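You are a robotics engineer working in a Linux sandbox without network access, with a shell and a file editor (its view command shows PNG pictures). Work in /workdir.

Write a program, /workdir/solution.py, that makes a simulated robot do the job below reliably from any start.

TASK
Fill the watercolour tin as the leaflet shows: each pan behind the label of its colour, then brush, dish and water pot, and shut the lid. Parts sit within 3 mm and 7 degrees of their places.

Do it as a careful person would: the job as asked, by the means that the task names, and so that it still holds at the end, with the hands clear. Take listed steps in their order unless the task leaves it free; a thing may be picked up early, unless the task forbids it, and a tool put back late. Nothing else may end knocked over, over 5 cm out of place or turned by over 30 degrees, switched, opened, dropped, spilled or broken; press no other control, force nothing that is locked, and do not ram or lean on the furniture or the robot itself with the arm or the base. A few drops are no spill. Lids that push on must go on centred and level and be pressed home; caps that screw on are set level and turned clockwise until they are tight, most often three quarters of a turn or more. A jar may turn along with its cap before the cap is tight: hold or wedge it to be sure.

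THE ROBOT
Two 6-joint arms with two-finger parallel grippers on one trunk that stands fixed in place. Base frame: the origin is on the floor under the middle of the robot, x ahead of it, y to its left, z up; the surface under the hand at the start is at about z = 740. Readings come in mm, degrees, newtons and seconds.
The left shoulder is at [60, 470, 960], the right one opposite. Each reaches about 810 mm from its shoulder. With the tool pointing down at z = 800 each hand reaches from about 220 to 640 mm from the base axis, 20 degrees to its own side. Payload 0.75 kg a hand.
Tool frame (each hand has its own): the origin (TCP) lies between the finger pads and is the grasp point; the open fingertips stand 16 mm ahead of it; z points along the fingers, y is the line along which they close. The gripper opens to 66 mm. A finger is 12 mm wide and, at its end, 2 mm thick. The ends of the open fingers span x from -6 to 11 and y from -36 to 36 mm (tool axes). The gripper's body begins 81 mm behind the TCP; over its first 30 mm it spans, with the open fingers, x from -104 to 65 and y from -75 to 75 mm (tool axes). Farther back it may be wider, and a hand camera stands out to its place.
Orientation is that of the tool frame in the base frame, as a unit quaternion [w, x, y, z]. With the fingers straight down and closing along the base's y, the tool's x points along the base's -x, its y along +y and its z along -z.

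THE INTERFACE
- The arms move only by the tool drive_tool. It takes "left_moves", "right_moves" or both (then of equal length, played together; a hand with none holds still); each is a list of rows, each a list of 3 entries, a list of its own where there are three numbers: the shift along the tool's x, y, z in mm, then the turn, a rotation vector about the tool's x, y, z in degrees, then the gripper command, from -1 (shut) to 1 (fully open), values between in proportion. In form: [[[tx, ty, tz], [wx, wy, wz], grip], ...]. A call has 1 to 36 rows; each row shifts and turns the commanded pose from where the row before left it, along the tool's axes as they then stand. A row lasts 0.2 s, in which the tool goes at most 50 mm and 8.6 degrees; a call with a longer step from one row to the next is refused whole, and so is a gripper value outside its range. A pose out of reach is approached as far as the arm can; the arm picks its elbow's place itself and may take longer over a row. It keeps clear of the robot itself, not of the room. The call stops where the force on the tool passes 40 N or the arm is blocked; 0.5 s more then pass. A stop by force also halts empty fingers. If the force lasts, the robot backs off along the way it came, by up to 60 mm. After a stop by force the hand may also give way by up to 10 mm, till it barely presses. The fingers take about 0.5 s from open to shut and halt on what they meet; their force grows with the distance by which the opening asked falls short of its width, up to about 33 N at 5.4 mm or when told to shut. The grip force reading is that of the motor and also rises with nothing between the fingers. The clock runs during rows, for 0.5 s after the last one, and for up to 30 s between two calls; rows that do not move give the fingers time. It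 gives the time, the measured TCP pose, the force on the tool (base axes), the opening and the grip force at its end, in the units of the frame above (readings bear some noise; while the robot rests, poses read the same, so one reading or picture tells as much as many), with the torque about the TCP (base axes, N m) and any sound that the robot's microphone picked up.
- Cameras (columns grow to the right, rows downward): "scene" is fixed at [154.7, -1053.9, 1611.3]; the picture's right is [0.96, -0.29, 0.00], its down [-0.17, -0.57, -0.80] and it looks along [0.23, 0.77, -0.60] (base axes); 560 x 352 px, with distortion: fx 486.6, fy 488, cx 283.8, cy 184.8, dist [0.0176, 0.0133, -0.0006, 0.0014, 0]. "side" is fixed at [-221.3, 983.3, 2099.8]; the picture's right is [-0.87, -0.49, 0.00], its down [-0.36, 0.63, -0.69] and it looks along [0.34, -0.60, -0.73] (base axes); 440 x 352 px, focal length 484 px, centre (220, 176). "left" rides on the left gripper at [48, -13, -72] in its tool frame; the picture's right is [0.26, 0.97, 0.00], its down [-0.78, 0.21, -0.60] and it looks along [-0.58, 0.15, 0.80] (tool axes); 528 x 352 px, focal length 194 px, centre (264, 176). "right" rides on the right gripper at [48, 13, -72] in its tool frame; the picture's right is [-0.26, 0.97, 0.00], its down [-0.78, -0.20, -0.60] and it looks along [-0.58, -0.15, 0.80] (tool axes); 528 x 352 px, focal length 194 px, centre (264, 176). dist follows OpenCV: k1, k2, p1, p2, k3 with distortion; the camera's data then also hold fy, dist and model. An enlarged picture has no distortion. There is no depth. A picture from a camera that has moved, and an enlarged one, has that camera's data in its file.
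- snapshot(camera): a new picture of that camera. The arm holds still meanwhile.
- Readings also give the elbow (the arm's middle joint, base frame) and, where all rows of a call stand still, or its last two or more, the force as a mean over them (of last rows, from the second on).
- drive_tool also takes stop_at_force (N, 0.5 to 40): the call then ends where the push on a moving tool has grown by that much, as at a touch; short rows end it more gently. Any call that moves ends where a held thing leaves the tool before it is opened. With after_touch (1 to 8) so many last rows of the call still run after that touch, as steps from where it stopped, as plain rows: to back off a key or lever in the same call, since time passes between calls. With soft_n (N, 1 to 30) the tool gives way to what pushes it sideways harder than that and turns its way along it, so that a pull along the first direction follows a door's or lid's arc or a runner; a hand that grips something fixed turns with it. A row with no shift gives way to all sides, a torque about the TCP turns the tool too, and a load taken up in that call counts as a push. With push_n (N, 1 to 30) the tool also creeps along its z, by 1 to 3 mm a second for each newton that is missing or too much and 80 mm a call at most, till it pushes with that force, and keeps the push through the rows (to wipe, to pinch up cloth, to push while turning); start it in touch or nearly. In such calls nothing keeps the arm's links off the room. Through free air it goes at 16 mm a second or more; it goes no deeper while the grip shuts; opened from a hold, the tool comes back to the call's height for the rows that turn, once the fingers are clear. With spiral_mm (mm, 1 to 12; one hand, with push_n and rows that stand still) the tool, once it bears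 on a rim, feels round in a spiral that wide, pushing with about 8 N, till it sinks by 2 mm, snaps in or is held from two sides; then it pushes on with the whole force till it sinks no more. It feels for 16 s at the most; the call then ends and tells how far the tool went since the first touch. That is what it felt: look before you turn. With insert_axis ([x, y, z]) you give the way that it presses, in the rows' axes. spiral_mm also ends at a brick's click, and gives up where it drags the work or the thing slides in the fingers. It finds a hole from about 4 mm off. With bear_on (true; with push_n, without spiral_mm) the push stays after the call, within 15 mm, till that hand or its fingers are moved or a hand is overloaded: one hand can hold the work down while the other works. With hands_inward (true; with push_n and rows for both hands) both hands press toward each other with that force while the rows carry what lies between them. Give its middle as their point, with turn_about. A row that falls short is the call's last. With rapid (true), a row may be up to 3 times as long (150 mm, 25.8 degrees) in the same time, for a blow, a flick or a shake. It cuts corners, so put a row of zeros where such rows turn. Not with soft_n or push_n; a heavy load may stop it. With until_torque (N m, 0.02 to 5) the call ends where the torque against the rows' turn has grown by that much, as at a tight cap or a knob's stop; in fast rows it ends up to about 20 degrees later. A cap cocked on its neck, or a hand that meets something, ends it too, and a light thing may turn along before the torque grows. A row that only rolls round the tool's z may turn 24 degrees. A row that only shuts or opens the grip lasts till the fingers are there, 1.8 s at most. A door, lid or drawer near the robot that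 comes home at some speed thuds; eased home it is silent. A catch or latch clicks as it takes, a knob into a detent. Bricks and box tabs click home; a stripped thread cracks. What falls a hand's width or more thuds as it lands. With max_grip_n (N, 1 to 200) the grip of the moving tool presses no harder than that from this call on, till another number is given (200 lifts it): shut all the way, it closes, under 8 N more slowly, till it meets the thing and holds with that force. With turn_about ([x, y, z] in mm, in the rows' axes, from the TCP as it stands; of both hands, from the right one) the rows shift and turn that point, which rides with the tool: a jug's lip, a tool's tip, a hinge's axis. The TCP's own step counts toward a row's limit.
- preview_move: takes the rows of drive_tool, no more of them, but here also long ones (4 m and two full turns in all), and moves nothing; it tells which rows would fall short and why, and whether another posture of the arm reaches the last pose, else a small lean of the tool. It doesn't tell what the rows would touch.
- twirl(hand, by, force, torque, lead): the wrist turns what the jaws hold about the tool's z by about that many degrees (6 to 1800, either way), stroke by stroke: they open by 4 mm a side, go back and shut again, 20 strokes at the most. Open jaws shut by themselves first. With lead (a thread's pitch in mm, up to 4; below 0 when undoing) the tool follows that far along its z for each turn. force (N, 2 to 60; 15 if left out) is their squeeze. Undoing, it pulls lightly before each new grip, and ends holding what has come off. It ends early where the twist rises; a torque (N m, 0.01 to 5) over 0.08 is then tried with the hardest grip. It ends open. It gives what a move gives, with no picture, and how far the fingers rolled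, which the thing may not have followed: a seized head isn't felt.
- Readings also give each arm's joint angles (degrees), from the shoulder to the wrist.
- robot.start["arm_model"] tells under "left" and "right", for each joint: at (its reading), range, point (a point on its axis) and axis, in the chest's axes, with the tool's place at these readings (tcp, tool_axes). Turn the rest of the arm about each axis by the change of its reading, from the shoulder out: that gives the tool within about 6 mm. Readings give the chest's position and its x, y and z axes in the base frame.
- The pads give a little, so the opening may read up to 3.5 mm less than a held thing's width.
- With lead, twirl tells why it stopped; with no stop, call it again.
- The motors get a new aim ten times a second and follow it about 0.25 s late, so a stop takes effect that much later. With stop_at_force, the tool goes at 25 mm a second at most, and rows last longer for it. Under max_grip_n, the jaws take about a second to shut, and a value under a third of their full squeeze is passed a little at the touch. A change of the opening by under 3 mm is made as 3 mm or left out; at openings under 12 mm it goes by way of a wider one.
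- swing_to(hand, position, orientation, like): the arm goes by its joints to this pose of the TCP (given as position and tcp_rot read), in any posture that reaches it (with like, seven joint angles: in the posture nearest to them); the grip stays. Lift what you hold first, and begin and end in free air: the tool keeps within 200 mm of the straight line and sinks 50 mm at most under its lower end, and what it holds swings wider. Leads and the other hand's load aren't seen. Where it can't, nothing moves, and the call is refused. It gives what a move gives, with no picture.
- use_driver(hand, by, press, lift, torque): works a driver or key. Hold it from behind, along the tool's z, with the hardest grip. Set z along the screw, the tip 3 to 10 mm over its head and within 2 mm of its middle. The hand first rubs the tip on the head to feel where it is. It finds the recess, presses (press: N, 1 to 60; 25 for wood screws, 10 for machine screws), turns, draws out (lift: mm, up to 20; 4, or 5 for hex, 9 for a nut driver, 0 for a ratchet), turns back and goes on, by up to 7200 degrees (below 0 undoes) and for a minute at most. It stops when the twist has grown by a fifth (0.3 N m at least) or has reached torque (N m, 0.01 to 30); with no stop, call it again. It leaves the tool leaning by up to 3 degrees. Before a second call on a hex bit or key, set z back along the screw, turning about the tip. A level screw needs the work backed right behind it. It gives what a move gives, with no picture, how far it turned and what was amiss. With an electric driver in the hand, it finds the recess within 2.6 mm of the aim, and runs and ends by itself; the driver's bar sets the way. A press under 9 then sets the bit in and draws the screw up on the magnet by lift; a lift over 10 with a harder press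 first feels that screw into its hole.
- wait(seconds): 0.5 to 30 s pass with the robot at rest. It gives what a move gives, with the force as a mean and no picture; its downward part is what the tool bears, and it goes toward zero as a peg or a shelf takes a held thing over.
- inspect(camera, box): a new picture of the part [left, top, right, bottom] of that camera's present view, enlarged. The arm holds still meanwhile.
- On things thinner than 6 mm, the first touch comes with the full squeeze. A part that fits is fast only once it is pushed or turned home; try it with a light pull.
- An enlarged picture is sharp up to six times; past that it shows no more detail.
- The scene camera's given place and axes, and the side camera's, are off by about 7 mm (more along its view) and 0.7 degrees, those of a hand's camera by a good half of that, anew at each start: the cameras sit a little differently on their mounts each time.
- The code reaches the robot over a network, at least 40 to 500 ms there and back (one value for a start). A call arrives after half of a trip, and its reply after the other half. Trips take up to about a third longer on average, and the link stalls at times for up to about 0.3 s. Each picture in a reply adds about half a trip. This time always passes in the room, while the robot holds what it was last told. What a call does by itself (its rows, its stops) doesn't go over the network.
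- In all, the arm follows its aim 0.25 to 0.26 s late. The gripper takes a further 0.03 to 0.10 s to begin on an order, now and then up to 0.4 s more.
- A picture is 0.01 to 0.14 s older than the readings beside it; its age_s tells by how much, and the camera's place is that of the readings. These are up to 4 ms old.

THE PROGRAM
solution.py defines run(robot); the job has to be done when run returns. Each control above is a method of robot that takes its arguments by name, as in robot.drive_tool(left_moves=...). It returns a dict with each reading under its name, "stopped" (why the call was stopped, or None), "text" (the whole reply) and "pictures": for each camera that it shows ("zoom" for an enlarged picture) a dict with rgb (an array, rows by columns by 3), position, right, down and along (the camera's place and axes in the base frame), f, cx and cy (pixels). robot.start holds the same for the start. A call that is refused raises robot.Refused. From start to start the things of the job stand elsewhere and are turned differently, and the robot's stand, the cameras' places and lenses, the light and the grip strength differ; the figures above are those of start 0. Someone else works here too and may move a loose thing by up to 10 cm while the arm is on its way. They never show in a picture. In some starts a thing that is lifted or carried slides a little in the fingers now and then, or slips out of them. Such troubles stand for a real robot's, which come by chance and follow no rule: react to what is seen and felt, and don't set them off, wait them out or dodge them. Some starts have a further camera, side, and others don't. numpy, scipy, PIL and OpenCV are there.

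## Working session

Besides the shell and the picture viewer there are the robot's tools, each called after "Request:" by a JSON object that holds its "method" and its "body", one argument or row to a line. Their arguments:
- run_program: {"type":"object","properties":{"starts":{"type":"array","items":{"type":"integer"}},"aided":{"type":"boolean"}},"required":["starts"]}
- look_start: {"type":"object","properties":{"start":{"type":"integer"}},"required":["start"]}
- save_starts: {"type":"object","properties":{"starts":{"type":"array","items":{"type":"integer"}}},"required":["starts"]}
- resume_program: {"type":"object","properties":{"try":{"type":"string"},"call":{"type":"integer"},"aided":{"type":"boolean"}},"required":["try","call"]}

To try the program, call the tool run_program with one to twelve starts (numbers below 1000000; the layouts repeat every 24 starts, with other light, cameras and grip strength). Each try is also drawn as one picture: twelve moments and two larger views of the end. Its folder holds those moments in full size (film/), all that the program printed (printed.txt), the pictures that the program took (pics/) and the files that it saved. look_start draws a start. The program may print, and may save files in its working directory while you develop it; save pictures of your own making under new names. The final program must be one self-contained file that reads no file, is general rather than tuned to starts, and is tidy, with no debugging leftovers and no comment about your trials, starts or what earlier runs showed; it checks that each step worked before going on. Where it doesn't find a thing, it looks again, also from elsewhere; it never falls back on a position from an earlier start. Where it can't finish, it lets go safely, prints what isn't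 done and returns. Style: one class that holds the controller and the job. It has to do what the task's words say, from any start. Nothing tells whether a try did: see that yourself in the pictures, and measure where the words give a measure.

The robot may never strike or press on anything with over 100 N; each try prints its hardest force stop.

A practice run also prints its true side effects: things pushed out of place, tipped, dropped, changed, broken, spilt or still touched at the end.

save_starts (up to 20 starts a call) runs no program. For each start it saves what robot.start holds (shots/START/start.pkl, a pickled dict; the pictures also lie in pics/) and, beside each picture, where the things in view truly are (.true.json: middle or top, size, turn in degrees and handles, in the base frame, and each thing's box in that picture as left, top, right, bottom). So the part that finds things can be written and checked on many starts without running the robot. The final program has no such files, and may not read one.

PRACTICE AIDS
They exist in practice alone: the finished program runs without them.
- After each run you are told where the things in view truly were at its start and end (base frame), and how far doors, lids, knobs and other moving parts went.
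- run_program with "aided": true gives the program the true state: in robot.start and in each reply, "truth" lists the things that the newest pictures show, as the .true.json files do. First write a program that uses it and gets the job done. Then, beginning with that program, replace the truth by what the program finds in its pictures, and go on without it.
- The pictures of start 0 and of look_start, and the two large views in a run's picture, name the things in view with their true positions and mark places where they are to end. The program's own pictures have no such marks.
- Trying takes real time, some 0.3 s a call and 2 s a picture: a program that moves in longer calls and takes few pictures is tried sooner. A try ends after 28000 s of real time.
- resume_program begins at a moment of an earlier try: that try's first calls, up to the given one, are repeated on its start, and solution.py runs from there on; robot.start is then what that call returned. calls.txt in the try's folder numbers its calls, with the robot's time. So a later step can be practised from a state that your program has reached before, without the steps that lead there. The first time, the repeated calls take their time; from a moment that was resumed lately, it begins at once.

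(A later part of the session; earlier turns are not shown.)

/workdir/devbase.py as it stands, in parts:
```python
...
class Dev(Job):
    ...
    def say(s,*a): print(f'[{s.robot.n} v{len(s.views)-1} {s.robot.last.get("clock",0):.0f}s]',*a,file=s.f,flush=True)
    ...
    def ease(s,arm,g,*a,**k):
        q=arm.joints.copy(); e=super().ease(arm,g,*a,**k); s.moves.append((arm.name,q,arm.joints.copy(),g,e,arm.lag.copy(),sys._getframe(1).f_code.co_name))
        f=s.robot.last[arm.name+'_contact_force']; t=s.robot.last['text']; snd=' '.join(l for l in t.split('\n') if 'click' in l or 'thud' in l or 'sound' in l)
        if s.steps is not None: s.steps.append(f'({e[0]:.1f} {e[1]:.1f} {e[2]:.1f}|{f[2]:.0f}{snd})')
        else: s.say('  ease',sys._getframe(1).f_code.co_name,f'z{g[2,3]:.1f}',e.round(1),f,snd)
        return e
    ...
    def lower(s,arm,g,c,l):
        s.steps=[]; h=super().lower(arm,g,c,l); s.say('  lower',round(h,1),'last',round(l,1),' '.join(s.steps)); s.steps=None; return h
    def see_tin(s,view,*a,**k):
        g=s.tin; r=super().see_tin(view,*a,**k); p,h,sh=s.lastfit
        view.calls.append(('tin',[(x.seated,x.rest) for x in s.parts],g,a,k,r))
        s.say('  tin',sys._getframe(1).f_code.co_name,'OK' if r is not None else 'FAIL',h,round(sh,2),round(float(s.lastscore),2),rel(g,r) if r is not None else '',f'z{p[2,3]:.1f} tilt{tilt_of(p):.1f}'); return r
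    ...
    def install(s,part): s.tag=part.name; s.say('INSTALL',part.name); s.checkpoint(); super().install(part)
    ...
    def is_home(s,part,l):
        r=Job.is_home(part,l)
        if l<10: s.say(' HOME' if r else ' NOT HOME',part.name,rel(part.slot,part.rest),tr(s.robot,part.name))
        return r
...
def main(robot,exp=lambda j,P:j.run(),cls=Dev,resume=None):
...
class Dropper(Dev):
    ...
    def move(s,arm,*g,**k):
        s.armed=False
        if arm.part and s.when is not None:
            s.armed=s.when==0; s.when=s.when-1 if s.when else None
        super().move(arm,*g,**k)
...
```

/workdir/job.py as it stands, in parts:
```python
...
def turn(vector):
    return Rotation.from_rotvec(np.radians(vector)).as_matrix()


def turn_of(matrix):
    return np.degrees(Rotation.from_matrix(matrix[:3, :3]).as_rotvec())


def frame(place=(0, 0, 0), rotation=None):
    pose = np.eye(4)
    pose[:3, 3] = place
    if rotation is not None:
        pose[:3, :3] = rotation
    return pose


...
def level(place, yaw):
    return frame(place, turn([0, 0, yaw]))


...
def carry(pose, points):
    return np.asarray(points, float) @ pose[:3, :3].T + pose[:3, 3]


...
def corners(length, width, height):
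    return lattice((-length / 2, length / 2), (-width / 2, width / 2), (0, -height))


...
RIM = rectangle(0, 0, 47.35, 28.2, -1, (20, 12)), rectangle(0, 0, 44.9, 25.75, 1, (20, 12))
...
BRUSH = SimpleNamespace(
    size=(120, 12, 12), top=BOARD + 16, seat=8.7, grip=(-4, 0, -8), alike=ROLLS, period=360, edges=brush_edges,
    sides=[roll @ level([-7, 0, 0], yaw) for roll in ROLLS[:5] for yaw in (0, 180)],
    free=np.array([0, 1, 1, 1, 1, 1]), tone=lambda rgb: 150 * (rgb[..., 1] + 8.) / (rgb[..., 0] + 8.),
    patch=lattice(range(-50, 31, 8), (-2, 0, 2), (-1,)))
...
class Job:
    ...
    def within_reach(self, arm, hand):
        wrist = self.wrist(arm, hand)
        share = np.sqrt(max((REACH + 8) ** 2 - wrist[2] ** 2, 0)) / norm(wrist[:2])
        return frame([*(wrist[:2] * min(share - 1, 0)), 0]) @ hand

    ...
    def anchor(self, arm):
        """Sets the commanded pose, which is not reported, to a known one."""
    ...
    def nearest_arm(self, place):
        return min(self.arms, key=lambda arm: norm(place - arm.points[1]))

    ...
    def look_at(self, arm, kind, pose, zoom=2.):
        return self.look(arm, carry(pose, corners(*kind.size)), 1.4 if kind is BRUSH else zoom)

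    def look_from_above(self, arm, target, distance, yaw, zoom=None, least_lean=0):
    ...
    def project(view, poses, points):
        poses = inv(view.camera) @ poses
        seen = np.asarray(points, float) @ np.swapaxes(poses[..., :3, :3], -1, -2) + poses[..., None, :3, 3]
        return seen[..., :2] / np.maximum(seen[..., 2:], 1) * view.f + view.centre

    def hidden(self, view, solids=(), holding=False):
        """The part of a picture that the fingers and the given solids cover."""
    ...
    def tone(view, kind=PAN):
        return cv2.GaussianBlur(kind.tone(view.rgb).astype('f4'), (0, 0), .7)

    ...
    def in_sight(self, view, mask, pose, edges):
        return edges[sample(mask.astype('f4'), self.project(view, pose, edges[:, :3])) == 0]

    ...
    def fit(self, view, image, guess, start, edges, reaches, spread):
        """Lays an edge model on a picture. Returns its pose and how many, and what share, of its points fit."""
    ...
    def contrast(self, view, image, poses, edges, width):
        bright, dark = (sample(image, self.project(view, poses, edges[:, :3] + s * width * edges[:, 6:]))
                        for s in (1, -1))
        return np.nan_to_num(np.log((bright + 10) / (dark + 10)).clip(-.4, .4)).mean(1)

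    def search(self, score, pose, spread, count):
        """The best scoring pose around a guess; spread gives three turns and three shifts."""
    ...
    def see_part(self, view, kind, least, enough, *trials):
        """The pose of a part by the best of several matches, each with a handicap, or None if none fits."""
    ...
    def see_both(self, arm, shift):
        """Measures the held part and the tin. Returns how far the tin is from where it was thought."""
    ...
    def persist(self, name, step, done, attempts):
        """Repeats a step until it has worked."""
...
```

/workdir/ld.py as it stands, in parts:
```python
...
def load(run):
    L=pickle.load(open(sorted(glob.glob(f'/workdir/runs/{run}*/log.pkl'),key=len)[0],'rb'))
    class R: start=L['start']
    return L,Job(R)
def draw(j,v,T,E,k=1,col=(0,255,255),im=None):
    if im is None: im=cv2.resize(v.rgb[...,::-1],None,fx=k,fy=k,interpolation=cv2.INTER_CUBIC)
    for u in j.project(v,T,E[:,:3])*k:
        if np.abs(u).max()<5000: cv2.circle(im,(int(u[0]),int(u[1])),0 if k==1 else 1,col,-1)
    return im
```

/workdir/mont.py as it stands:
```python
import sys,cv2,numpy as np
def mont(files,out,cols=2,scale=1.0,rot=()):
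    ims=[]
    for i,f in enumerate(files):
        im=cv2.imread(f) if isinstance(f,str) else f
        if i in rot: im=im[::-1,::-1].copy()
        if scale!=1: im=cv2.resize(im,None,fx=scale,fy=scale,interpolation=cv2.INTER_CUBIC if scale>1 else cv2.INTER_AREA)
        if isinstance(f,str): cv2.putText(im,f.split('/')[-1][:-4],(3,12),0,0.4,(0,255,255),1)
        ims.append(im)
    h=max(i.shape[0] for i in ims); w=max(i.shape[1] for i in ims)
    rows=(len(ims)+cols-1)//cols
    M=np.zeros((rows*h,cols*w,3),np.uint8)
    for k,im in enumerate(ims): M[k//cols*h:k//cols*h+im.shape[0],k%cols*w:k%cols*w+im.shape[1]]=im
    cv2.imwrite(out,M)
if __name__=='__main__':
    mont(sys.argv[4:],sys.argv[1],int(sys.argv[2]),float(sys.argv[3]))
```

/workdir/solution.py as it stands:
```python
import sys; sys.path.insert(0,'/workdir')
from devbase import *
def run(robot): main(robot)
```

```bash
cd /workdir && grep -n -A75 'INSTALL white' runs/045_start126/trace.txt | cut -c1-260 | head -90; echo ......; grep -n -A200 'REVIEW' runs/045_start126/trace.txt | grep -E 'HOME|PRESS|RAISE|CLOSE|SURVEY|ease|TROUBLE' | cut -c1-240
```

```text
300:[356 v108 624s] INSTALL white
301-[356 v108 624s]  plan 0 200 None None 0.7s
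302-[356 v108 624s]  plan 27 36.9 ('left', 0, 0) 40.00000000000001 0.2s
303-[359 v109 634s]   part confirm 128 1.0 0.35 [ 2.  -3.3  3. ] [-0.  -0.   0.8] z764.0
304-[360 v109 638s]   ease take z771.5 [ 0.6 -0.2 -0.4] [-2.4, 1.0, -1.1] 
305-[361 v110 638s]   part confirm 123 0.96 0.36 [-0.1 -0.1 -0.1] [-0. -0.  0.] z763.9
306-[362 v110 641s]   ease take z756.4 [0.5 0.  0.9] [-0.6, 0.7, -0.5] 
307-[364 v110 643s]   lower 0.6 last 0 (1.5 -0.2 0.6|3)
308-[367 v111 647s]   part see_hold 92 0.72 0.28 [ 0.1 -0.  -0.1] [ 0. -0. -0.] z793.8
309-[367 v111 647s]   part see_hold 95 0.74 0.28 [ 0.3 -0.   0. ] [ 0. -0. -0.] z793.9
310-[367 v111 647s]   part see_hold 105 0.82 0.28 [ 0.3 -0.2  0.1] [ 0.  -0.3 -0. ] z793.9
311-[367 v111 647s]   part see_hold 105 0.82 0.28 [ 0.3 -0.2  0.1] [ 0.  -0.3 -0. ] z793.9
312-[369 v112 652s]   part see_hold 35 0.27 0.07 [-0. -0.  0.] [ 0. -0. -0.] z804.5
313-[369 v112 652s]   part see_hold 54 0.42 0.12 [ 3.3 -0.   0. ] [ 0.  0. -0.] z804.5
314-[369 v112 652s]   part see_hold 90 0.7 0.25 [ 0.7 -0.  -3. ] [ 0.  0. -0.] z801.5
315-[369 v112 652s]   part see_hold 90 0.7 0.27 [ 0.7 -0.  -3. ] [ 0.  0. -0.] z801.5
316-[370 v113 652s]   tin see_both OK 238 0.96 0.35 [-2.7 -0.4 -0.7] [0.2 0.1 0. ] z749.7 tilt0.1
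317-[372 v113 658s]   ease set_down z747.7 [ 0.5 -1.3  2.2] [4.0, -5.2, 3.8] 
318-[375 v113 663s]   LETGO calls 3 rose 33.8 at [ -68.1 -115.    -3.6] tilt 0
319-[376 v114 663s]   part confirm 128 1.0 0.35 [-0.6 -0.6 -1.3] [-0.  -0.   0.2] z752.7
320:[376 v114 663s] INSTALL white
321-[376 v114 663s]  plan 0 3.6 ('right', 0, 180) 40.0 0.0s
322-[379 v115 673s]   part confirm 128 1.0 0.31 [-2.8  0.3  2. ] [-0.  0. -0.] z754.7
323-[380 v115 677s]   ease take z762.2 [ 0.6  0.  -0.1] [-2.8, -4.9, -0.2] 
324-[381 v116 677s]   part confirm 128 1.0 0.34 [-0.1 -0.4 -0.4] [-0.  0. -0.] z754.4
325-[382 v116 681s]   ease take z746.9 [ 0.8 -0.6  1.3] [0.7, -0.6, -0.2] 
326-[385 v116 684s]   lower -1.5 last 0 (-0.4 0.5 1.2|3) (0.1 -0.8 -0.3|2)
327-[388 v117 688s]   part see_hold 24 0.19 0.28 [ 0. -0.  0.] [ 0.  0. -0.] z780.6
328-[388 v117 688s]   part see_hold 65 0.51 0.28 [ 0.8 -0.   0. ] [ 0. -0. -0.] z780.6
329-[388 v117 688s]   part see_hold 104 0.81 0.28 [ 0.6 -0.3  0.3] [0.1 0.3 0. ] z780.9
330-[388 v117 688s]   part see_hold 103 0.8 0.23 [ 0.6 -0.3  0.3] [0.1 0.3 0. ] z780.9
331-[390 v118 691s]   part see_hold 114 0.89 0.3 [ 0. -0. -0.] [0. 0. 0.] z791.0
332-[391 v119 691s]   tin see_both OK 301 0.85 0.28 [ 2.9  0.4 -0.3] [-0.  -0.5 -0.1] z750.1 tilt0.4
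333-[393 v119 697s]   ease insert z763.2 [-0.  -0.5 -0.3] [3.8, 3.1, -1.1] 
334-[394 v120 697s]   part see_hold 111 0.87 0.29 [ 0. -0. -0.] [ 0. -0.  0.] z774.8
335-[395 v121 697s]   tin see_both OK 255 0.81 0.24 [ 0.2 -0.1  0.7] [ 0.   0.1 -0.1] z750.6 tilt0.3
336-[402 v121 706s]   lower 5.0 last -3.5 (-0.5 1.0 1.5|0) (-0.5 -0.9 -0.9|1) (-0.1 -0.6 -1.2|1) (0.2 0.5 0.7|4) (0.4 0.5 3.1|10) (0.8 0.8 5.6|10)
337-[404 v121 711s]   ease insert z763.6 [1.3 0.8 1.7] [-4.0, -5.1, -0.4] 
338-[405 v122 711s]   part see_hold 112 0.88 0.29 [ 0. -0. -0.] [ 0. -0.  0.] z777.3
339-[406 v123 711s]   tin see_both OK 262 0.81 0.27 [-0.5  0.3 -0. ] [-0.1  0.1  0.1] z750.4 tilt0.2
340-[413 v123 720s]   lower 5.3 last -3.5 (0.4 0.5 -0.1|3) (0.1 0.3 -0.3|3) (-1.3 -1.1 -2.5|2) (0.0 0.3 -0.1|3) (0.8 1.1 1.8|5) (0.9 1.1 4.2|9)
341-[415 v123 725s]   ease insert z763.4 [ 1.1 -0.5  2.8] [-4.3, -4.0, -0.2] 
342-[416 v124 725s]   part see_hold 111 0.87 0.3 [ 0. -0. -0.] [ 0. -0.  0.] z778.2
343-[417 v125 725s]   tin see_both OK 265 0.82 0.28 [0.1 0.  0.1] [ 0. -0.  0.] z750.6 tilt0.2
344-[425 v125 735s]   lower 5.1 last -3.5 (0.3 -0.3 -2.5|1) (0.5 0.3 -0.2|2) (0.4 0.6 -0.0|3) (-0.2 -0.3 -1.0|2) (0.1 -0.0 1.5|6) (0.3 0.1 4.0|7) (0.5 0.2 6.4|10)
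345-[427 v125 740s]   ease insert z763.6 [-0.7  0.4  0.6] [4.4, 5.2, -0.4] 
346-[428 v126 740s]   part see_hold 112 0.88 0.31 [-0.  0. -0.] [ 0. -0.  0.] z776.2
347-[429 v127 740s]   tin see_both OK 280 0.84 0.28 [-0.2 -0.1  0. ] [ 0.  -0.   0.1] z750.6 tilt0.2
348-[437 v127 751s]   lower 5.0 last -3.5 (-0.2 -0.8 1.7|2) (-1.3 -1.1 0.5|2) (0.7 0.3 0.3|2) (0.4 0.1 -0.7|2) (-0.7 -0.9 0.7|7) (0.1 -0.1 3.1|6) (0.6 0.3 5.4|17)
349-[440 v127 756s]   LETGO calls 3 rose 35.4 at [-2.4  0.9  6.7] tilt 1
350-[441 v128 756s]   tin verify OK 290 0.94 0.37 [ 0.3 -0.1  0. ] [-0.2  0.  -0. ] z750.7 tilt0.2
351-[441 v128 756s]   part verify 93 0.73 0.24 [-1.3  0.7  2.3] [ 0.2  1.  -1.6] z760.6
352-[441 v128 756s]  NOT HOME white [-1.3  0.7  2.3] [ 0.2  1.  -1.6] TRUE [460.0, -94.0, 754.0] tilt 8 off [-3.   0.3] dyaw -3.0 tin [487.0, 1.0] -105.0
353-[443 v129 759s]   tin verify OK 440 0.86 0.33 [ 0.   0.3 -0.1] [ 0.   0.1 -0. ] z750.3 tilt0.1
354-[443 v129 759s]   part verify 78 0.61 0.19 [-1.5  0.7  1.2] [ 0.5  0.5 -1.3] z759.2
355-[443 v129 759s]  HOME white [-1.5  0.7  1.2] [ 0.5  0.5 -1.3] TRUE [460.0, -94.0, 754.0] tilt 8 off [-3.   0.3] dyaw -3.0 tin [487.0, 1.0] -105.0
356-[443 v129 759s] INSTALL brush
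357-[443 v129 759s]  plan 0 200 None None 1.2s
358-[443 v129 759s]  plan 16 35.9 ('right', 0, 0) 24 0.4s
359-[445 v130 764s]   part confirm 144 1.0 0.29 [-1.4  1.7  0.4] [ 0.  -0.   1.5] z765.4
360-[446 v130 768s]   ease take z772.4 [-0.3 -0.4 -1. ] [-5.5, -2.8, -0.5] 
361-[447 v131 768s]   part confirm 139 0.97 0.27 [-0.3  0.3 -0.1] [ 0. -0.  0.] z765.3
362-[448 v131 771s]   ease take z757.3 [-1.5  0.9 -0.9] [-5.0, -1.0, -0.3] 
363-[449 v131 772s]   lower -0.9 last 0 
364-[452 v132 776s]   part see_hold 62 0.54 0.21 [0.1 0.  0. ] [-0. -0. -0.] z793.2
365-[452 v132 776s]   part see_hold 53 0.46 0.21 [0.1 0.  0. ] [-0. -0.  0.] z793.2
366-[452 v132 776s]   part see_hold 105 0.92 0.21 [-0.1  0.1  2.2] [-0.  -0.1  0.2] z795.4
367-[452 v132 776s]   part see_hold 108 0.93 0.24 [-0.1  0.1  2.1] [-0.  -0.3  0.2] z795.3
368-[454 v133 780s]   part see_hold 79 0.7 0.19 [ 0.1 -0.  -0. ] [ 0. -0.  0.] z792.8
369-[454 v133 780s]   part see_hold 80 0.71 0.19 [ 0.1 -0.  -0. ] [ 0. -0.  0.] z792.8
370-[454 v133 780s]   part see_hold 81 0.72 0.19 [ 0.1 -0.  -0.3] [0. 0. 0.] z792.5
371-[454 v133 780s]   part see_hold 85 0.73 0.26 [ 0.1 -0.  -0.3] [-0. -0. -0.] z792.5
372-[455 v134 780s]   tin see_both OK 164 0.81 0.3 [ 0.4  0.6 -0.3] [-0.1  0.  -0.1] z749.9 tilt0.2
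373-[457 v134 787s]   ease set_down z738.8 [1.3 1.6 2.6] [0.7, 1.2, 0.3] 
374-[460 v134 792s]   LETGO calls 3 rose 33.3 at [  88.2 -185.6   -6.9] tilt 1
375-[461 v135 792s]   part confirm 144 1.0 0.35 [-0.3  2.1  0.4] [ 0.  -0.  -0.2] z752.4
376-[461 v135 792s] INSTALL brush
377-[461 v135 792s]  plan 0 28.1 ('left', 8, 180) 24 0.3s
378-[464 v136 802s]   part confirm 144 1.0 0.33 [-1.8  0.9 -1.1] [0.  0.  0.1] z751.2
379-[465 v136 806s]   ease take z758.9 [ 0.   0.5 -1.3] [-2.5, 3.5, -1.4] 
380-[466 v137 806s]   part confirm 143 0.99 0.33 [ 0.2  0.1 -0.7] [ 0.   0.1 -0.1] z750.5
381-[467 v137 810s]   ease take z743.3 [-1.2  1.3 -0.9] [-0.6, 1.4, -1.1] 
382-[468 v137 811s]   lower -0.9 last 0 
383-[471 v138 814s]   part see_hold 65 0.67 0.24 [0.  0.  0.1] [-0. -0. -0.] z776.1
384-[471 v138 814s]   part see_hold 81 0.85 0.23 [0.6 0.  0.1] [-0.  0. -0.] z776.1
385-[471 v138 814s]   part see_hold 95 0.96 0.24 [0.5 0.1 0.9] [-0.   1.2  0.1] z777.0
386-[473 v139 818s]   part see_hold 75 0.77 0.22 [0. 0. 0.] [-0.  0.  0.] z794.0
387-[473 v139 818s]   part see_hold 75 0.77 0.22 [0. 0. 0.] [-0.  0.  0.] z794.0
388-[473 v139 818s]   part see_hold 89 0.89 0.23 [-0.   0.   0.7] [0.  0.8 0.2] z794.6
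389-[473 v139 818s]   part see_hold 94 0.9 0.17 [-0.   0.   0.7] [0.  0.8 0.2] z794.6
......
490-[589 v175 1010s]  HOME purple [-0.4  0.6  0.2] [ 0.1  0.1 -0. ] TRUE [417.0, -84.0, 751.0] tilt 0 off [-1.3  0.2] dyaw 0.0 tin [488.0, 1.0] -105.0
495-[592 v177 1014s]  HOME white [-1.3  0.5  1.2] [ 0.5  0.7 -1.4] TRUE [461.0, -94.0, 754.0] tilt 8 off [-3.   0.3] dyaw -2.0 tin [488.0, 1.0] -105.0
498-[593 v178 1014s]  HOME pot [-0.6  1.3 -0.6] [-1.2 -0.6  0. ] TRUE [513.0, -107.0, 753.0] tilt 0 off [-1.4  0.3] dyaw -26.0 tin [488.0, 1.0] -105.0
501-[594 v179 1014s]  HOME brown [ 1.2  0.5 -0.2] [-0.1  1.7 -0.1] TRUE [473.0, -47.0, 751.0] tilt 0 off [-0.7 -0.3] dyaw 0.0 tin [488.0, 1.0] -105.0
504-[595 v180 1014s]  HOME pink [ 0.5  0.4 -0.2] [-0.1 -0.1 -0.1] TRUE [430.0, -36.0, 751.0] tilt 0 off [-0.1  0.4] dyaw 0.0 tin [488.0, 1.0] -105.0
507-[596 v181 1014s]  HOME dish [-0.2  0.8  0.8] [ 0.1  0.6 -0.1] TRUE [528.0, -53.0, 751.0] tilt 0 off [-0.3  0.8] dyaw 0.0 tin [488.0, 1.0] -105.0
510-[597 v182 1014s]  HOME green [-0.7  0.5  1.6] [ 0.1  2.8 -0. ] TRUE [487.0, 2.0, 751.0] tilt 0 off [-0.7  0.6] dyaw 0.0 tin [488.0, 1.0] -105.0
515-[601 v184 1030s]  HOME red [ 0.5  0.2 -0.2] [0.2 0.2 0.2] TRUE [443.0, 13.0, 751.0] tilt 0 off [0.1 0.2] dyaw 0.0 tin [488.0, 1.0] -105.0
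518-[602 v185 1030s]  HOME teal [ 0.4  0.3 -0.1] [ 0.4 -0.4 -0.1] TRUE [500.0, 50.0, 751.0] tilt 0 off [0.5 0.7] dyaw 0.0 tin [488.0, 1.0] -105.0
521-[603 v186 1030s]  HOME orange [-0.1 -0.2 -0.3] [ 0.7 -0.3 -0.6] TRUE [456.0, 63.0, 751.0] tilt 0 off [-0.7 -0.2] dyaw -1.0 tin [488.0, 1.0] -105.0
524-[605 v187 1036s]  HOME brush [-0.9  0.6  0.6] [ 0.  -0.1 -0.1] TRUE [554.0, 46.0, 753.0] tilt 90 off [-0.4  0.3] dyaw 0.0 tin [488.0, 1.0] -105.0
527-[606 v188 1036s]  HOME blue [-0.   0.  -0.1] [ 0.1 -0.3  0. ] TRUE [513.0, 100.0, 751.0] tilt 0 off [-0.3  0.3] dyaw 0.0 tin [488.0, 1.0] -105.0
532-[609 v190 1042s]  HOME yellow [ 0.4 -0.3 -0.3] [ 0.1 -0.1  0.5] TRUE [469.0, 111.0, 751.0] tilt 0 off [ 0.5 -0. ] dyaw 0.0 tin [488.0, 1.0] -105.0
533-[609 v190 1042s] CLOSE
536-[611 v191 1046s] SURVEY left [485.9  -5.5 749.4] -104.4 lid 135 TRUE [488.0, 1.0, 747.0] -105.0 135.0
537-[611 v191 1046s] RAISE
540-[614 v192 1057s] SURVEY right [488.   -6.4 749.1] -104.9 lid 135 TRUE [488.0, 1.0, 747.0] -105.0 135.0
541-[619 v192 1077s] CLOSE
544-[621 v193 1082s] SURVEY right [487.9  -6.4 749. ] -104.9 lid 66 TRUE [488.0, 1.0, 747.0] -105.0 68.1
545-[621 v193 1082s] PRESS
546-[625 v193 1100s]   ease press_lid z776.1 [ 0.5 -1.4  0.7] [-0.1, 0.6, 2.3] 
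547-[626 v193 1101s]   ease press_lid z773.1 [-0.7 -1.2 -0.3] [1.1, 0.0, 2.4] 
548-[627 v193 1102s]   ease press_lid z770.1 [-0.1 -1.2  2.1] [-3.0, 2.7, 6.5] 
549-[628 v193 1103s]   ease press_lid z767.1 [ 0.3 -1.4  5.1] [-4.3, 4.2, 9.5] 
550-[629 v193 1104s]   ease press_lid z764.1 [ 1.8 -2.   8.2] [-3.8, 4.9, 9.1] 
551-[630 v193 1105s]   ease press_lid z761.1 [ 3.7 -3.8 10.8] [-0.9, 2.3, 10.7] 
552-[631 v193 1106s]   ease press_lid z758.1 [ 3.7 -4.2 13.9] [-4.8, 4.6, 13.7] 
553-[632 v193 1109s] PRESSED False
554-[632 v193 1109s] CLOSE
556-[634 v194 1113s] SURVEY left [485.   -4.3 750.3] -104.2 lid 0.3 TRUE [488.0, 1.0, 747.0] -105.0 -0.0
557-[634 v194 1113s] PRESS
558-[637 v194 1121s]   ease press_lid z777.5 [-0.5 -0.2 -0.1] [2.6, -2.1, 2.2] 
559-[638 v194 1122s]   ease press_lid z774.5 [-1.1 -0.  -0.1] [-7.6, 9.7, 1.3] 
560-[639 v194 1123s]   ease press_lid z771.5 [-1.2  0.3  0.4] [-7.3, 8.4, 2.6] 
561-[640 v194 1124s]   ease press_lid z768.5 [ 1.3 -1.6  1.9] [-5.0, 6.2, 2.3] 
562-[641 v194 1125s]   ease press_lid z765.5 [ 0.7 -1.   3.9] [-5.1, 7.1, 4.3] 
563-[642 v194 1127s]   ease press_lid z762.5 [ 1.  -1.1  6.7] [-4.7, 6.3, 11.6] 
564-[643 v194 1128s]   ease press_lid z759.5 [ 1.1 -1.1  9.7] [0.2, 2.1, 14.2] 
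565-[644 v194 1129s]   ease press_lid z756.5 [ 1.1 -1.2 12.6] [-3.3, 5.9, 16.2] 
566-[645 v194 1131s] PRESSED True
567-[645 v194 1131s] CLOSE
569-[647 v195 1135s] SURVEY left [484.6  -4.6 750.3] -104.3 lid 0.2 TRUE [488.0, 1.0, 747.0] -105.0 -0.0
```

```bash
cd /workdir && cat show.py; cat ld.py; python3 show.py 045_start126 127 128 129 177
```

```text
from ld import *
def show(L,j,idx,cols=3,out='pics/m.png',scale=1):
    ims=[]
    for i in idx:
        v=L['views'][i]; im=v.rgb[...,::-1].copy()
        for k,(p,e) in enumerate(getattr(v,'fits',[])):
            if len(e): draw(j,v,p,e,im=im,col=[(0,255,255),(0,0,255),(255,0,255),(255,255,0)][k%4])
        cv2.putText(im,f'{i} {v.tag}',(4,14),0,.5,(0,255,255)); ims.append(im)
    mont(ims,out,cols,scale)
if __name__=='__main__':
    L,j=load(sys.argv[1]); idx=[int(a) for a in sys.argv[2:]]; show(L,j,idx,3 if len(idx)!=4 else 2)
from job import *
import pickle,sys,glob
from mont import mont
np.set_printoptions(precision=2,suppress=True,linewidth=200)
def load(run):
    L=pickle.load(open(sorted(glob.glob(f'/workdir/runs/{run}*/log.pkl'),key=len)[0],'rb'))
    class R: start=L['start']
    return L,Job(R)
def draw(j,v,T,E,k=1,col=(0,255,255),im=None):
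    if im is None: im=cv2.resize(v.rgb[...,::-1],None,fx=k,fy=k,interpolation=cv2.INTER_CUBIC)
    for u in j.project(v,T,E[:,:3])*k:
        if np.abs(u).max()<5000: cv2.circle(im,(int(u[0]),int(u[1])),0 if k==1 else 1,col,-1)
    return im
```

View /workdir/pics/m.png

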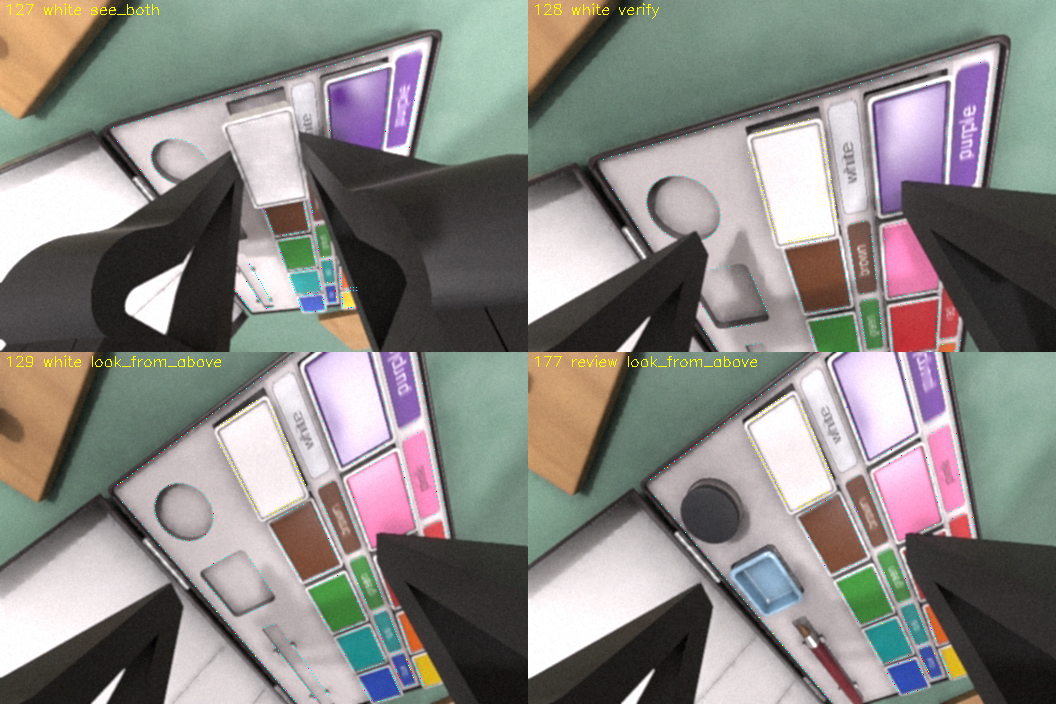

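```bash
cd /workdir && cat > t1.py <<'E'
from ld import *
L,j=load('045_start126')
ims=[]
for i in (128,129,177):
    v=L['views'][i]
    tin=[c for c in v.calls if c[0]=='tin'][-1][-1]
    pc=[c for c in v.calls if c[0]=='part'][-1]
    slot=pc[2]; got=pc[-1][0]
    prop=slot@frame([-3,0.3,3.1],turn([0,7.7,0])@turn([0,0,-2.5]))
    im=j.tone(v); mask=j.hidden(v)
    for name,g in (('slot',slot),('got',got),('prop',prop)):
        E=np.vstack(RIM)
        p,h,s=j.fit(v,im,g,g,j.in_sight(v,mask,g,E),(4,3,2),np.array([4,4,2,2,2,2.5])/3)
        D=inv(slot)@p
        print(i,name,h,round(s,2),D[:3,3].round(1),turn_of(D).round(1),'contrast',j.contrast(v,im,p[None],E,.6).round(3),'outer',j.contrast(v,im,p[None],RIM[0],.6).round(3))
        if name!='slot':
            k=5; o=draw(j,v,p,E,k,(0,0,255)); c=(j.project(v,slot,[[0,0,0]])[0]*k).astype(int)
            o=cv2.copyMakeBorder(o,400,400,400,400,0); ims.append(o[c[1]:c[1]+800,c[0]+80:c[0]+720])
mont([ims[k] for k in (0,2,4,1,3,5)],'pics/m.png',3,.75)
E
python3 t1.py
```

```text
128 slot 68 0.53 [-0.   0.6  0.8] [ 0.4 -0.2 -1. ] contrast [0.07] outer [0.21]
128 got 106 0.83 [-1.2  0.7  2.5] [ 0.2  0.1 -2. ] contrast [0.18] outer [0.28]
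128 prop 104 0.81 [-1.9  0.8  3.4] [ 0.4  7.1 -2.3] contrast [0.2] outer [0.33]
129 slot 85 0.66 [-1.4  0.7 -0.2] [ 0.3 -1.3 -0.9] contrast [0.11] outer [0.23]
129 got 101 0.79 [-1.5  0.7  2.7] [ 1.   1.6 -2.1] contrast [0.14] outer [0.26]
129 prop 95 0.74 [-3.6  0.8  3.9] [ 0.7  7.6 -2.3] contrast [0.15] outer [0.3]
177 slot 83 0.65 [-1.2  0.5 -0.2] [ 0.3 -1.1 -0.9] contrast [0.09] outer [0.22]
177 got 113 0.88 [-1.3  0.5  3.1] [ 1.   2.2 -2.2] contrast [0.15] outer [0.27]
177 prop 96 0.75 [-3.4  0.6  4.2] [ 0.6  7.9 -2.3] contrast [0.15] outer [0.29]
```

View /workdir/pics/m.png

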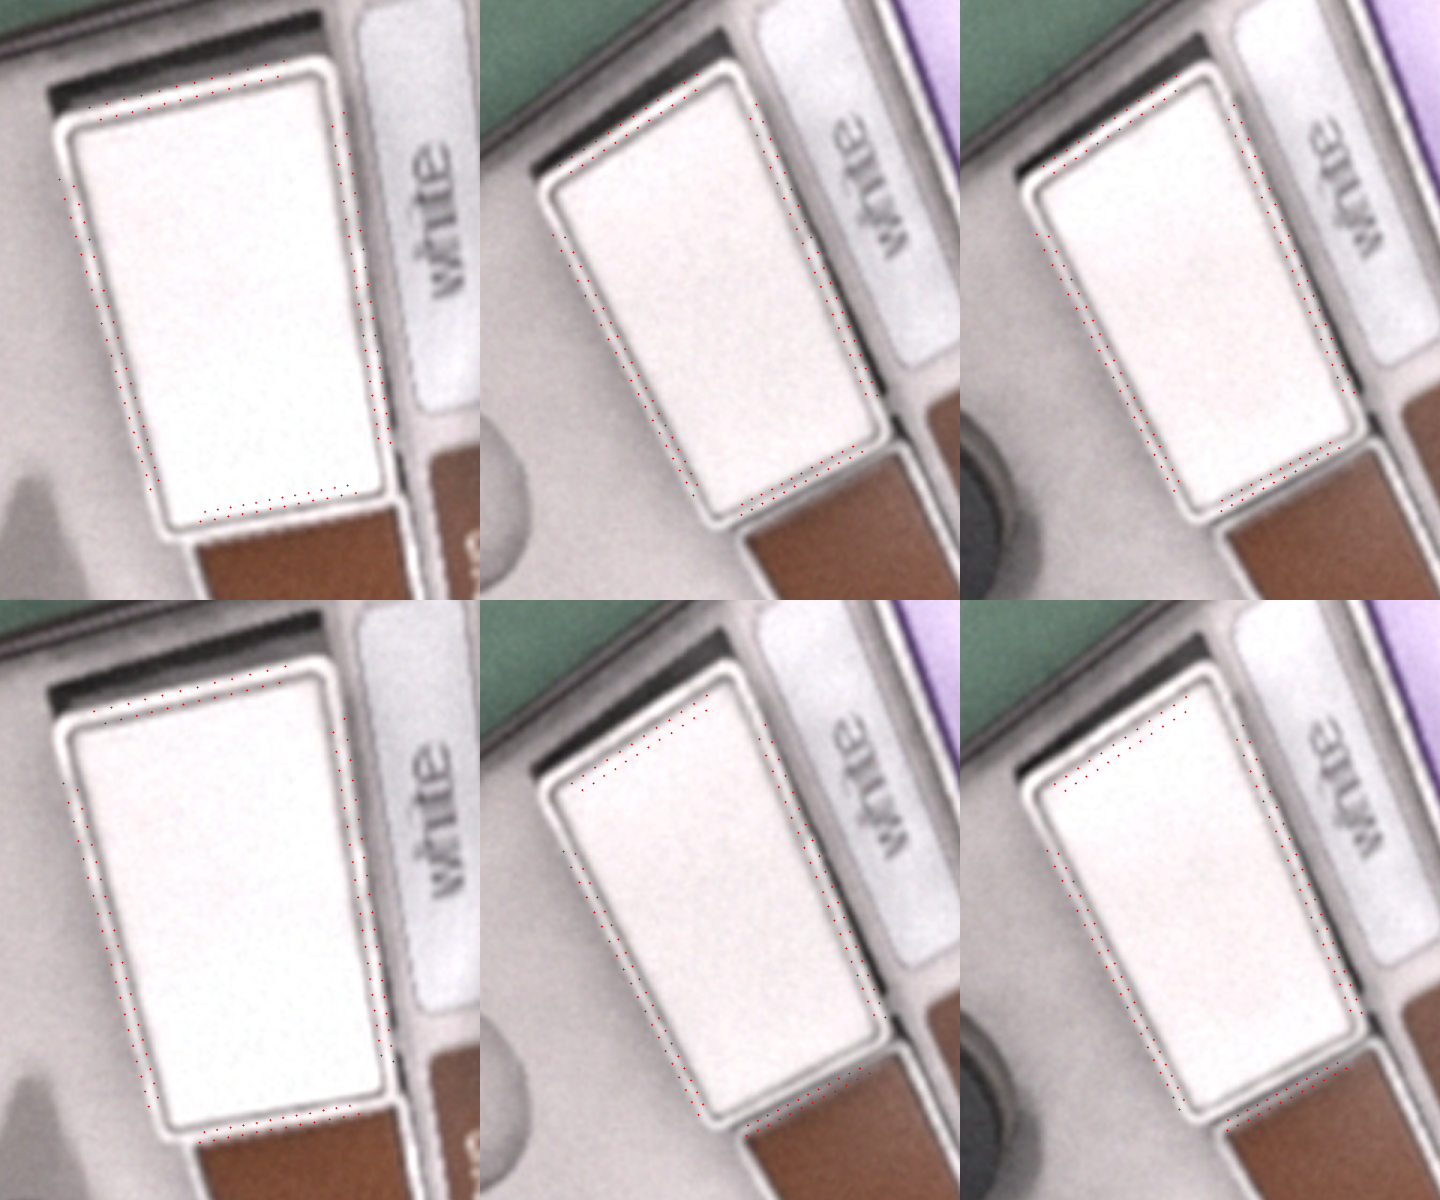

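```bash
cd /workdir && cat > ins.py <<'E'
import sys,glob,re,numpy as np
rows=[]
for d in sorted(sum((glob.glob(f'runs/{r}_start*') for r in sys.argv[1:]),[])):
    take=None; ins=[]
    for l in open(d+'/trace.txt'):
        if 'INSTALL' in l: name=l.split()[-1]; ins=[]; take=None; let=None; dz=0
        m=re.search(r'lower (\S+) last (\S+)',l)
        if m:
            if m[2]=='0': take=float(m[1])
            else: ins.append(float(m[1]))
        m=re.search(r'LETGO.*at \[(.*?)\] tilt (\d+)',l)
        if m: let=(np.array(m[1].split(),float),int(m[2]))
        m=re.search(r'(NOT )?HOME (\w+) .*TRUE \[.*, (\S+)\] tilt (\d+) off \[(.*?)\]',l)
        if m and ins:
            rows.append((d,name,take,ins,let,float(m[3]),int(m[4]),m[5])); ins=[]
R=[r for r in rows if r[1] not in('brush',)]
for kind in ('pan','dish','pot'):
    K=[r for r in R if (r[1]==kind or kind=='pan' and r[1] not in('dish','pot'))]
    h=np.array([r[3][-1] for r in K]); print(kind,len(K),'final',np.percentile(h,[0,5,25,50,75,95,99,100]).round(1),'take',np.percentile([r[2] for r in K],[0,5,25,50,75,95,100]).round(1))
for r in R:
    if len(r[3])>1 or r[3][-1]>3.2 or r[6]>2: print(*r)
E
python3 ins.py 042 044 045
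```

```text
pan 360 final [-2.9 -0.5  0.2  0.8  1.5  2.5  4.   5. ] take [-4.4 -1.3 -0.7 -0.1  0.4  0.7  0.8]
dish 36 final [-1.7  0.2  1.3  1.8  2.4  3.1  3.5  3.5] take [-1.3 -1.2 -0.6 -0.2  0.3  0.7  0.7]
pot 36 final [-2.8 -1.4 -0.8 -0.3  0.   0.4  0.5  0.6] take [-1.  -0.7 -0.4  0.1  0.5  0.7  0.8]
runs/042_start72 white -1.2 [4.5] (array([-0. ,  0.9,  4.5]), 8) 751.0 0 0.7 0. 
runs/042_start73 orange 0.8 [2.5, 2.5, -0.4] (array([ 1.8,  0.8, -0.3]), 2) 751.0 0 0.5 0.2
runs/042_start75 yellow -0.1 [4.3, 0.7] (array([0.8, 0.9, 0.7]), 1) 751.0 0 1.1 1.6
runs/042_start76 dish -1.3 [3.5] (array([-0.7,  1.2,  3.8]), 0) 751.0 0 -0.2  0.8
runs/042_start77 green -0.4 [3.7] (array([-1.6,  1. ,  4.1]), 30) 751.0 0 0.9 0.7
runs/042_start77 pink -1.3 [4.6] (array([-0.5,  0.6,  4.8]), 0) 751.0 0 0.3 1.2
runs/042_start78 red 0.1 [23.4, 0.4] (array([0.8, 0.7, 0.3]), 15) 751.0 0 0.1 0.2
runs/042_start81 orange -0.3 [3.7, 8.2, 5.7, 0.6] (array([-0.7,  0.3,  0.7]), 8) 751.0 0 0.2 1.1
runs/044_start108 pot -0.3 [5.0, 0.1] (array([-1. ,  0.4,  0.1]), 8) 753.0 0 -1.1  0.7
runs/044_start110 pink -0.8 [3.6] (array([-0.2,  0.6,  3.6]), 0) 751.0 0 0.1 0.2
runs/044_start112 pink -1.4 [3.6] (array([-0.3,  0.3,  3.6]), 8) 751.0 0 -0.8  0.2
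runs/044_start114 green 0.7 [4.6, 0.4] (array([1.1, 1.1, 0.6]), 0) 751.0 0 1.  0.8
runs/044_start122 teal 0.8 [5.5, 5.4, 5.9, -0.5] (array([-0.8,  0.5, -0.4]), 0) 751.0 0 0.7 0.3
runs/045_start123 blue -3.2 [5.1, 0.5] (array([0.4, 0.5, 0.7]), 1) 751.0 0 0.2 2.2
runs/045_start124 dish 0.2 [4.0, 0.3] (array([-0.4,  1. ,  0.5]), 0) 751.0 0 -0.2  0.8
runs/045_start125 dish -0.1 [5.6, 5.0, 1.6] (array([0.9, 1.4, 1.8]), 32) 751.0 0  0.5 -0.3
runs/045_start126 white -1.5 [5.0, 5.3, 5.1, 5.0] (array([-2.4,  0.9,  6.7]), 1) 754.0 8 -3.   0.3
runs/045_start127 pink -1.4 [4.8] (array([-1.3,  0.8,  5. ]), 1) 751.0 0 1.3 1.2
runs/045_start136 teal 0.2 [4.2, 0.0] (array([1.3, 0.8, 0. ]), 8) 751.0 0 0.6 0.6
runs/045_start137 red -0.1 [4.3, 0.8] (array([1.4, 0.8, 1.1]), 25) 751.0 0 1.3 0.3
runs/045_start138 dish -1.3 [3.4] (array([0.7, 1.1, 3.3]), 35) 751.0 0 -0.   0.9
```

```bash
cd /workdir && cat > dev/exp_prop.py <<'E'
import sys; sys.path.insert(0,'/workdir')
from devbase import *
class Prop(Dev):
    """practice only: leaves parts badly seated and photographs them"""
    def __init__(s,robot):
        super().__init__(robot); s.rng=np.random.default_rng(int(abs(robot.start['left_position'][0])*10+np.sum(robot.start['pictures']['scene']['rgb'][0])))
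    def insert(s,arm,alike):
        part=arm.part
        if part.kind is BRUSH or (s.rng.random()<.3 and part.name!='white'): return super().insert(arm,alike)
        depth=part.kind.size[2]-part.kind.seat
        k=s.rng.integers(0,4); sh=np.zeros(2); sh[int(k==3)]=s.rng.choice([-1,1])*s.rng.uniform(2.2,3.6); yaw=s.rng.normal()*1.5
        goal=lambda h:s.tin@frame([*sh,h])@part.slot@level([0,0,0],yaw)@alike@inv(arm.hold)
        s.move(arm,s.within_reach(arm,goal(depth+22))); s.ease(arm,goal(depth+11)); s.see_both(arm,3)
        s.lower(arm,goal(0),depth+1,depth+.3); s.say('PROP',sh.round(1),round(yaw,1)); return True
    def verify(s,part,arm=None):
        size=(*part.kind.size[:2],part.kind.seat+2)
        for yaw in (90,60,120):
            place=carry(s.tin,part.slot[:3,3])
            if arm: view=s.look_at(arm,part.kind,s.tin@part.slot,1.5)
            else:
                arm=s.nearest_arm(place); view=s.look_from_above(arm,place,165,-yaw*arm.side,1.5)
            tin=s.see_tin(view,.6,1.5,4,1.2,[(s.tin@part.slot,corners(*size))]) if view else None
            if tin is not None:
                s.tin=tin; p=s.see_part(view,part.kind,.58,1,(0,tin@part.slot,[4,4,2,2,2,2.5]))
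                if p is not None: part.rest=inv(tin)@p; s.is_home(part,1.8)
            arm=None
        part.rest=part.slot; part.seated=True; part.pose=s.tin@part.slot
def exp(j,P):
    for a in j.arms: j.anchor(a)
    j.persist('tin',j.prepare,lambda:j.ready,3)
    for part in j.parts:
        if part.kind is not BRUSH: j.persist(part.name,lambda:j.install(part),lambda:part.seated,4)
def run(robot): main(robot,exp,Prop)
E
cp dev/exp_prop.py solution.py; sed -n 1,80p devrun.py
```

```text
import pickle, numpy as np, time
np.set_printoptions(precision=2,suppress=True,linewidth=200)
class Proxy:
    def __init__(s,robot):
        s._r=robot; s.start=robot.start; s.Refused=robot.Refused; s.log=[]; s.n=0; s.truth={}; s.last=robot.start; s._t(robot.start)
    def _t(s,r):
        for t in r.get('truth') or []: s.truth[t['name'].replace(' refill pan','').split()[-1]]=t
    def __getattr__(s,n):
        f=getattr(s._r,n)
        def g(**kw):
            s.n+=1; r=f(**kw); s.log.append((n,kw,{k:v for k,v in r.items() if k not in('pictures','truth')})); s._t(r)
            if 'left_position' in r: s.last=r
            return r
        return g
    def save(s,**extra): pickle.dump(dict(start=s.start,log=s.log,**extra),open('log.pkl','wb'))
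```

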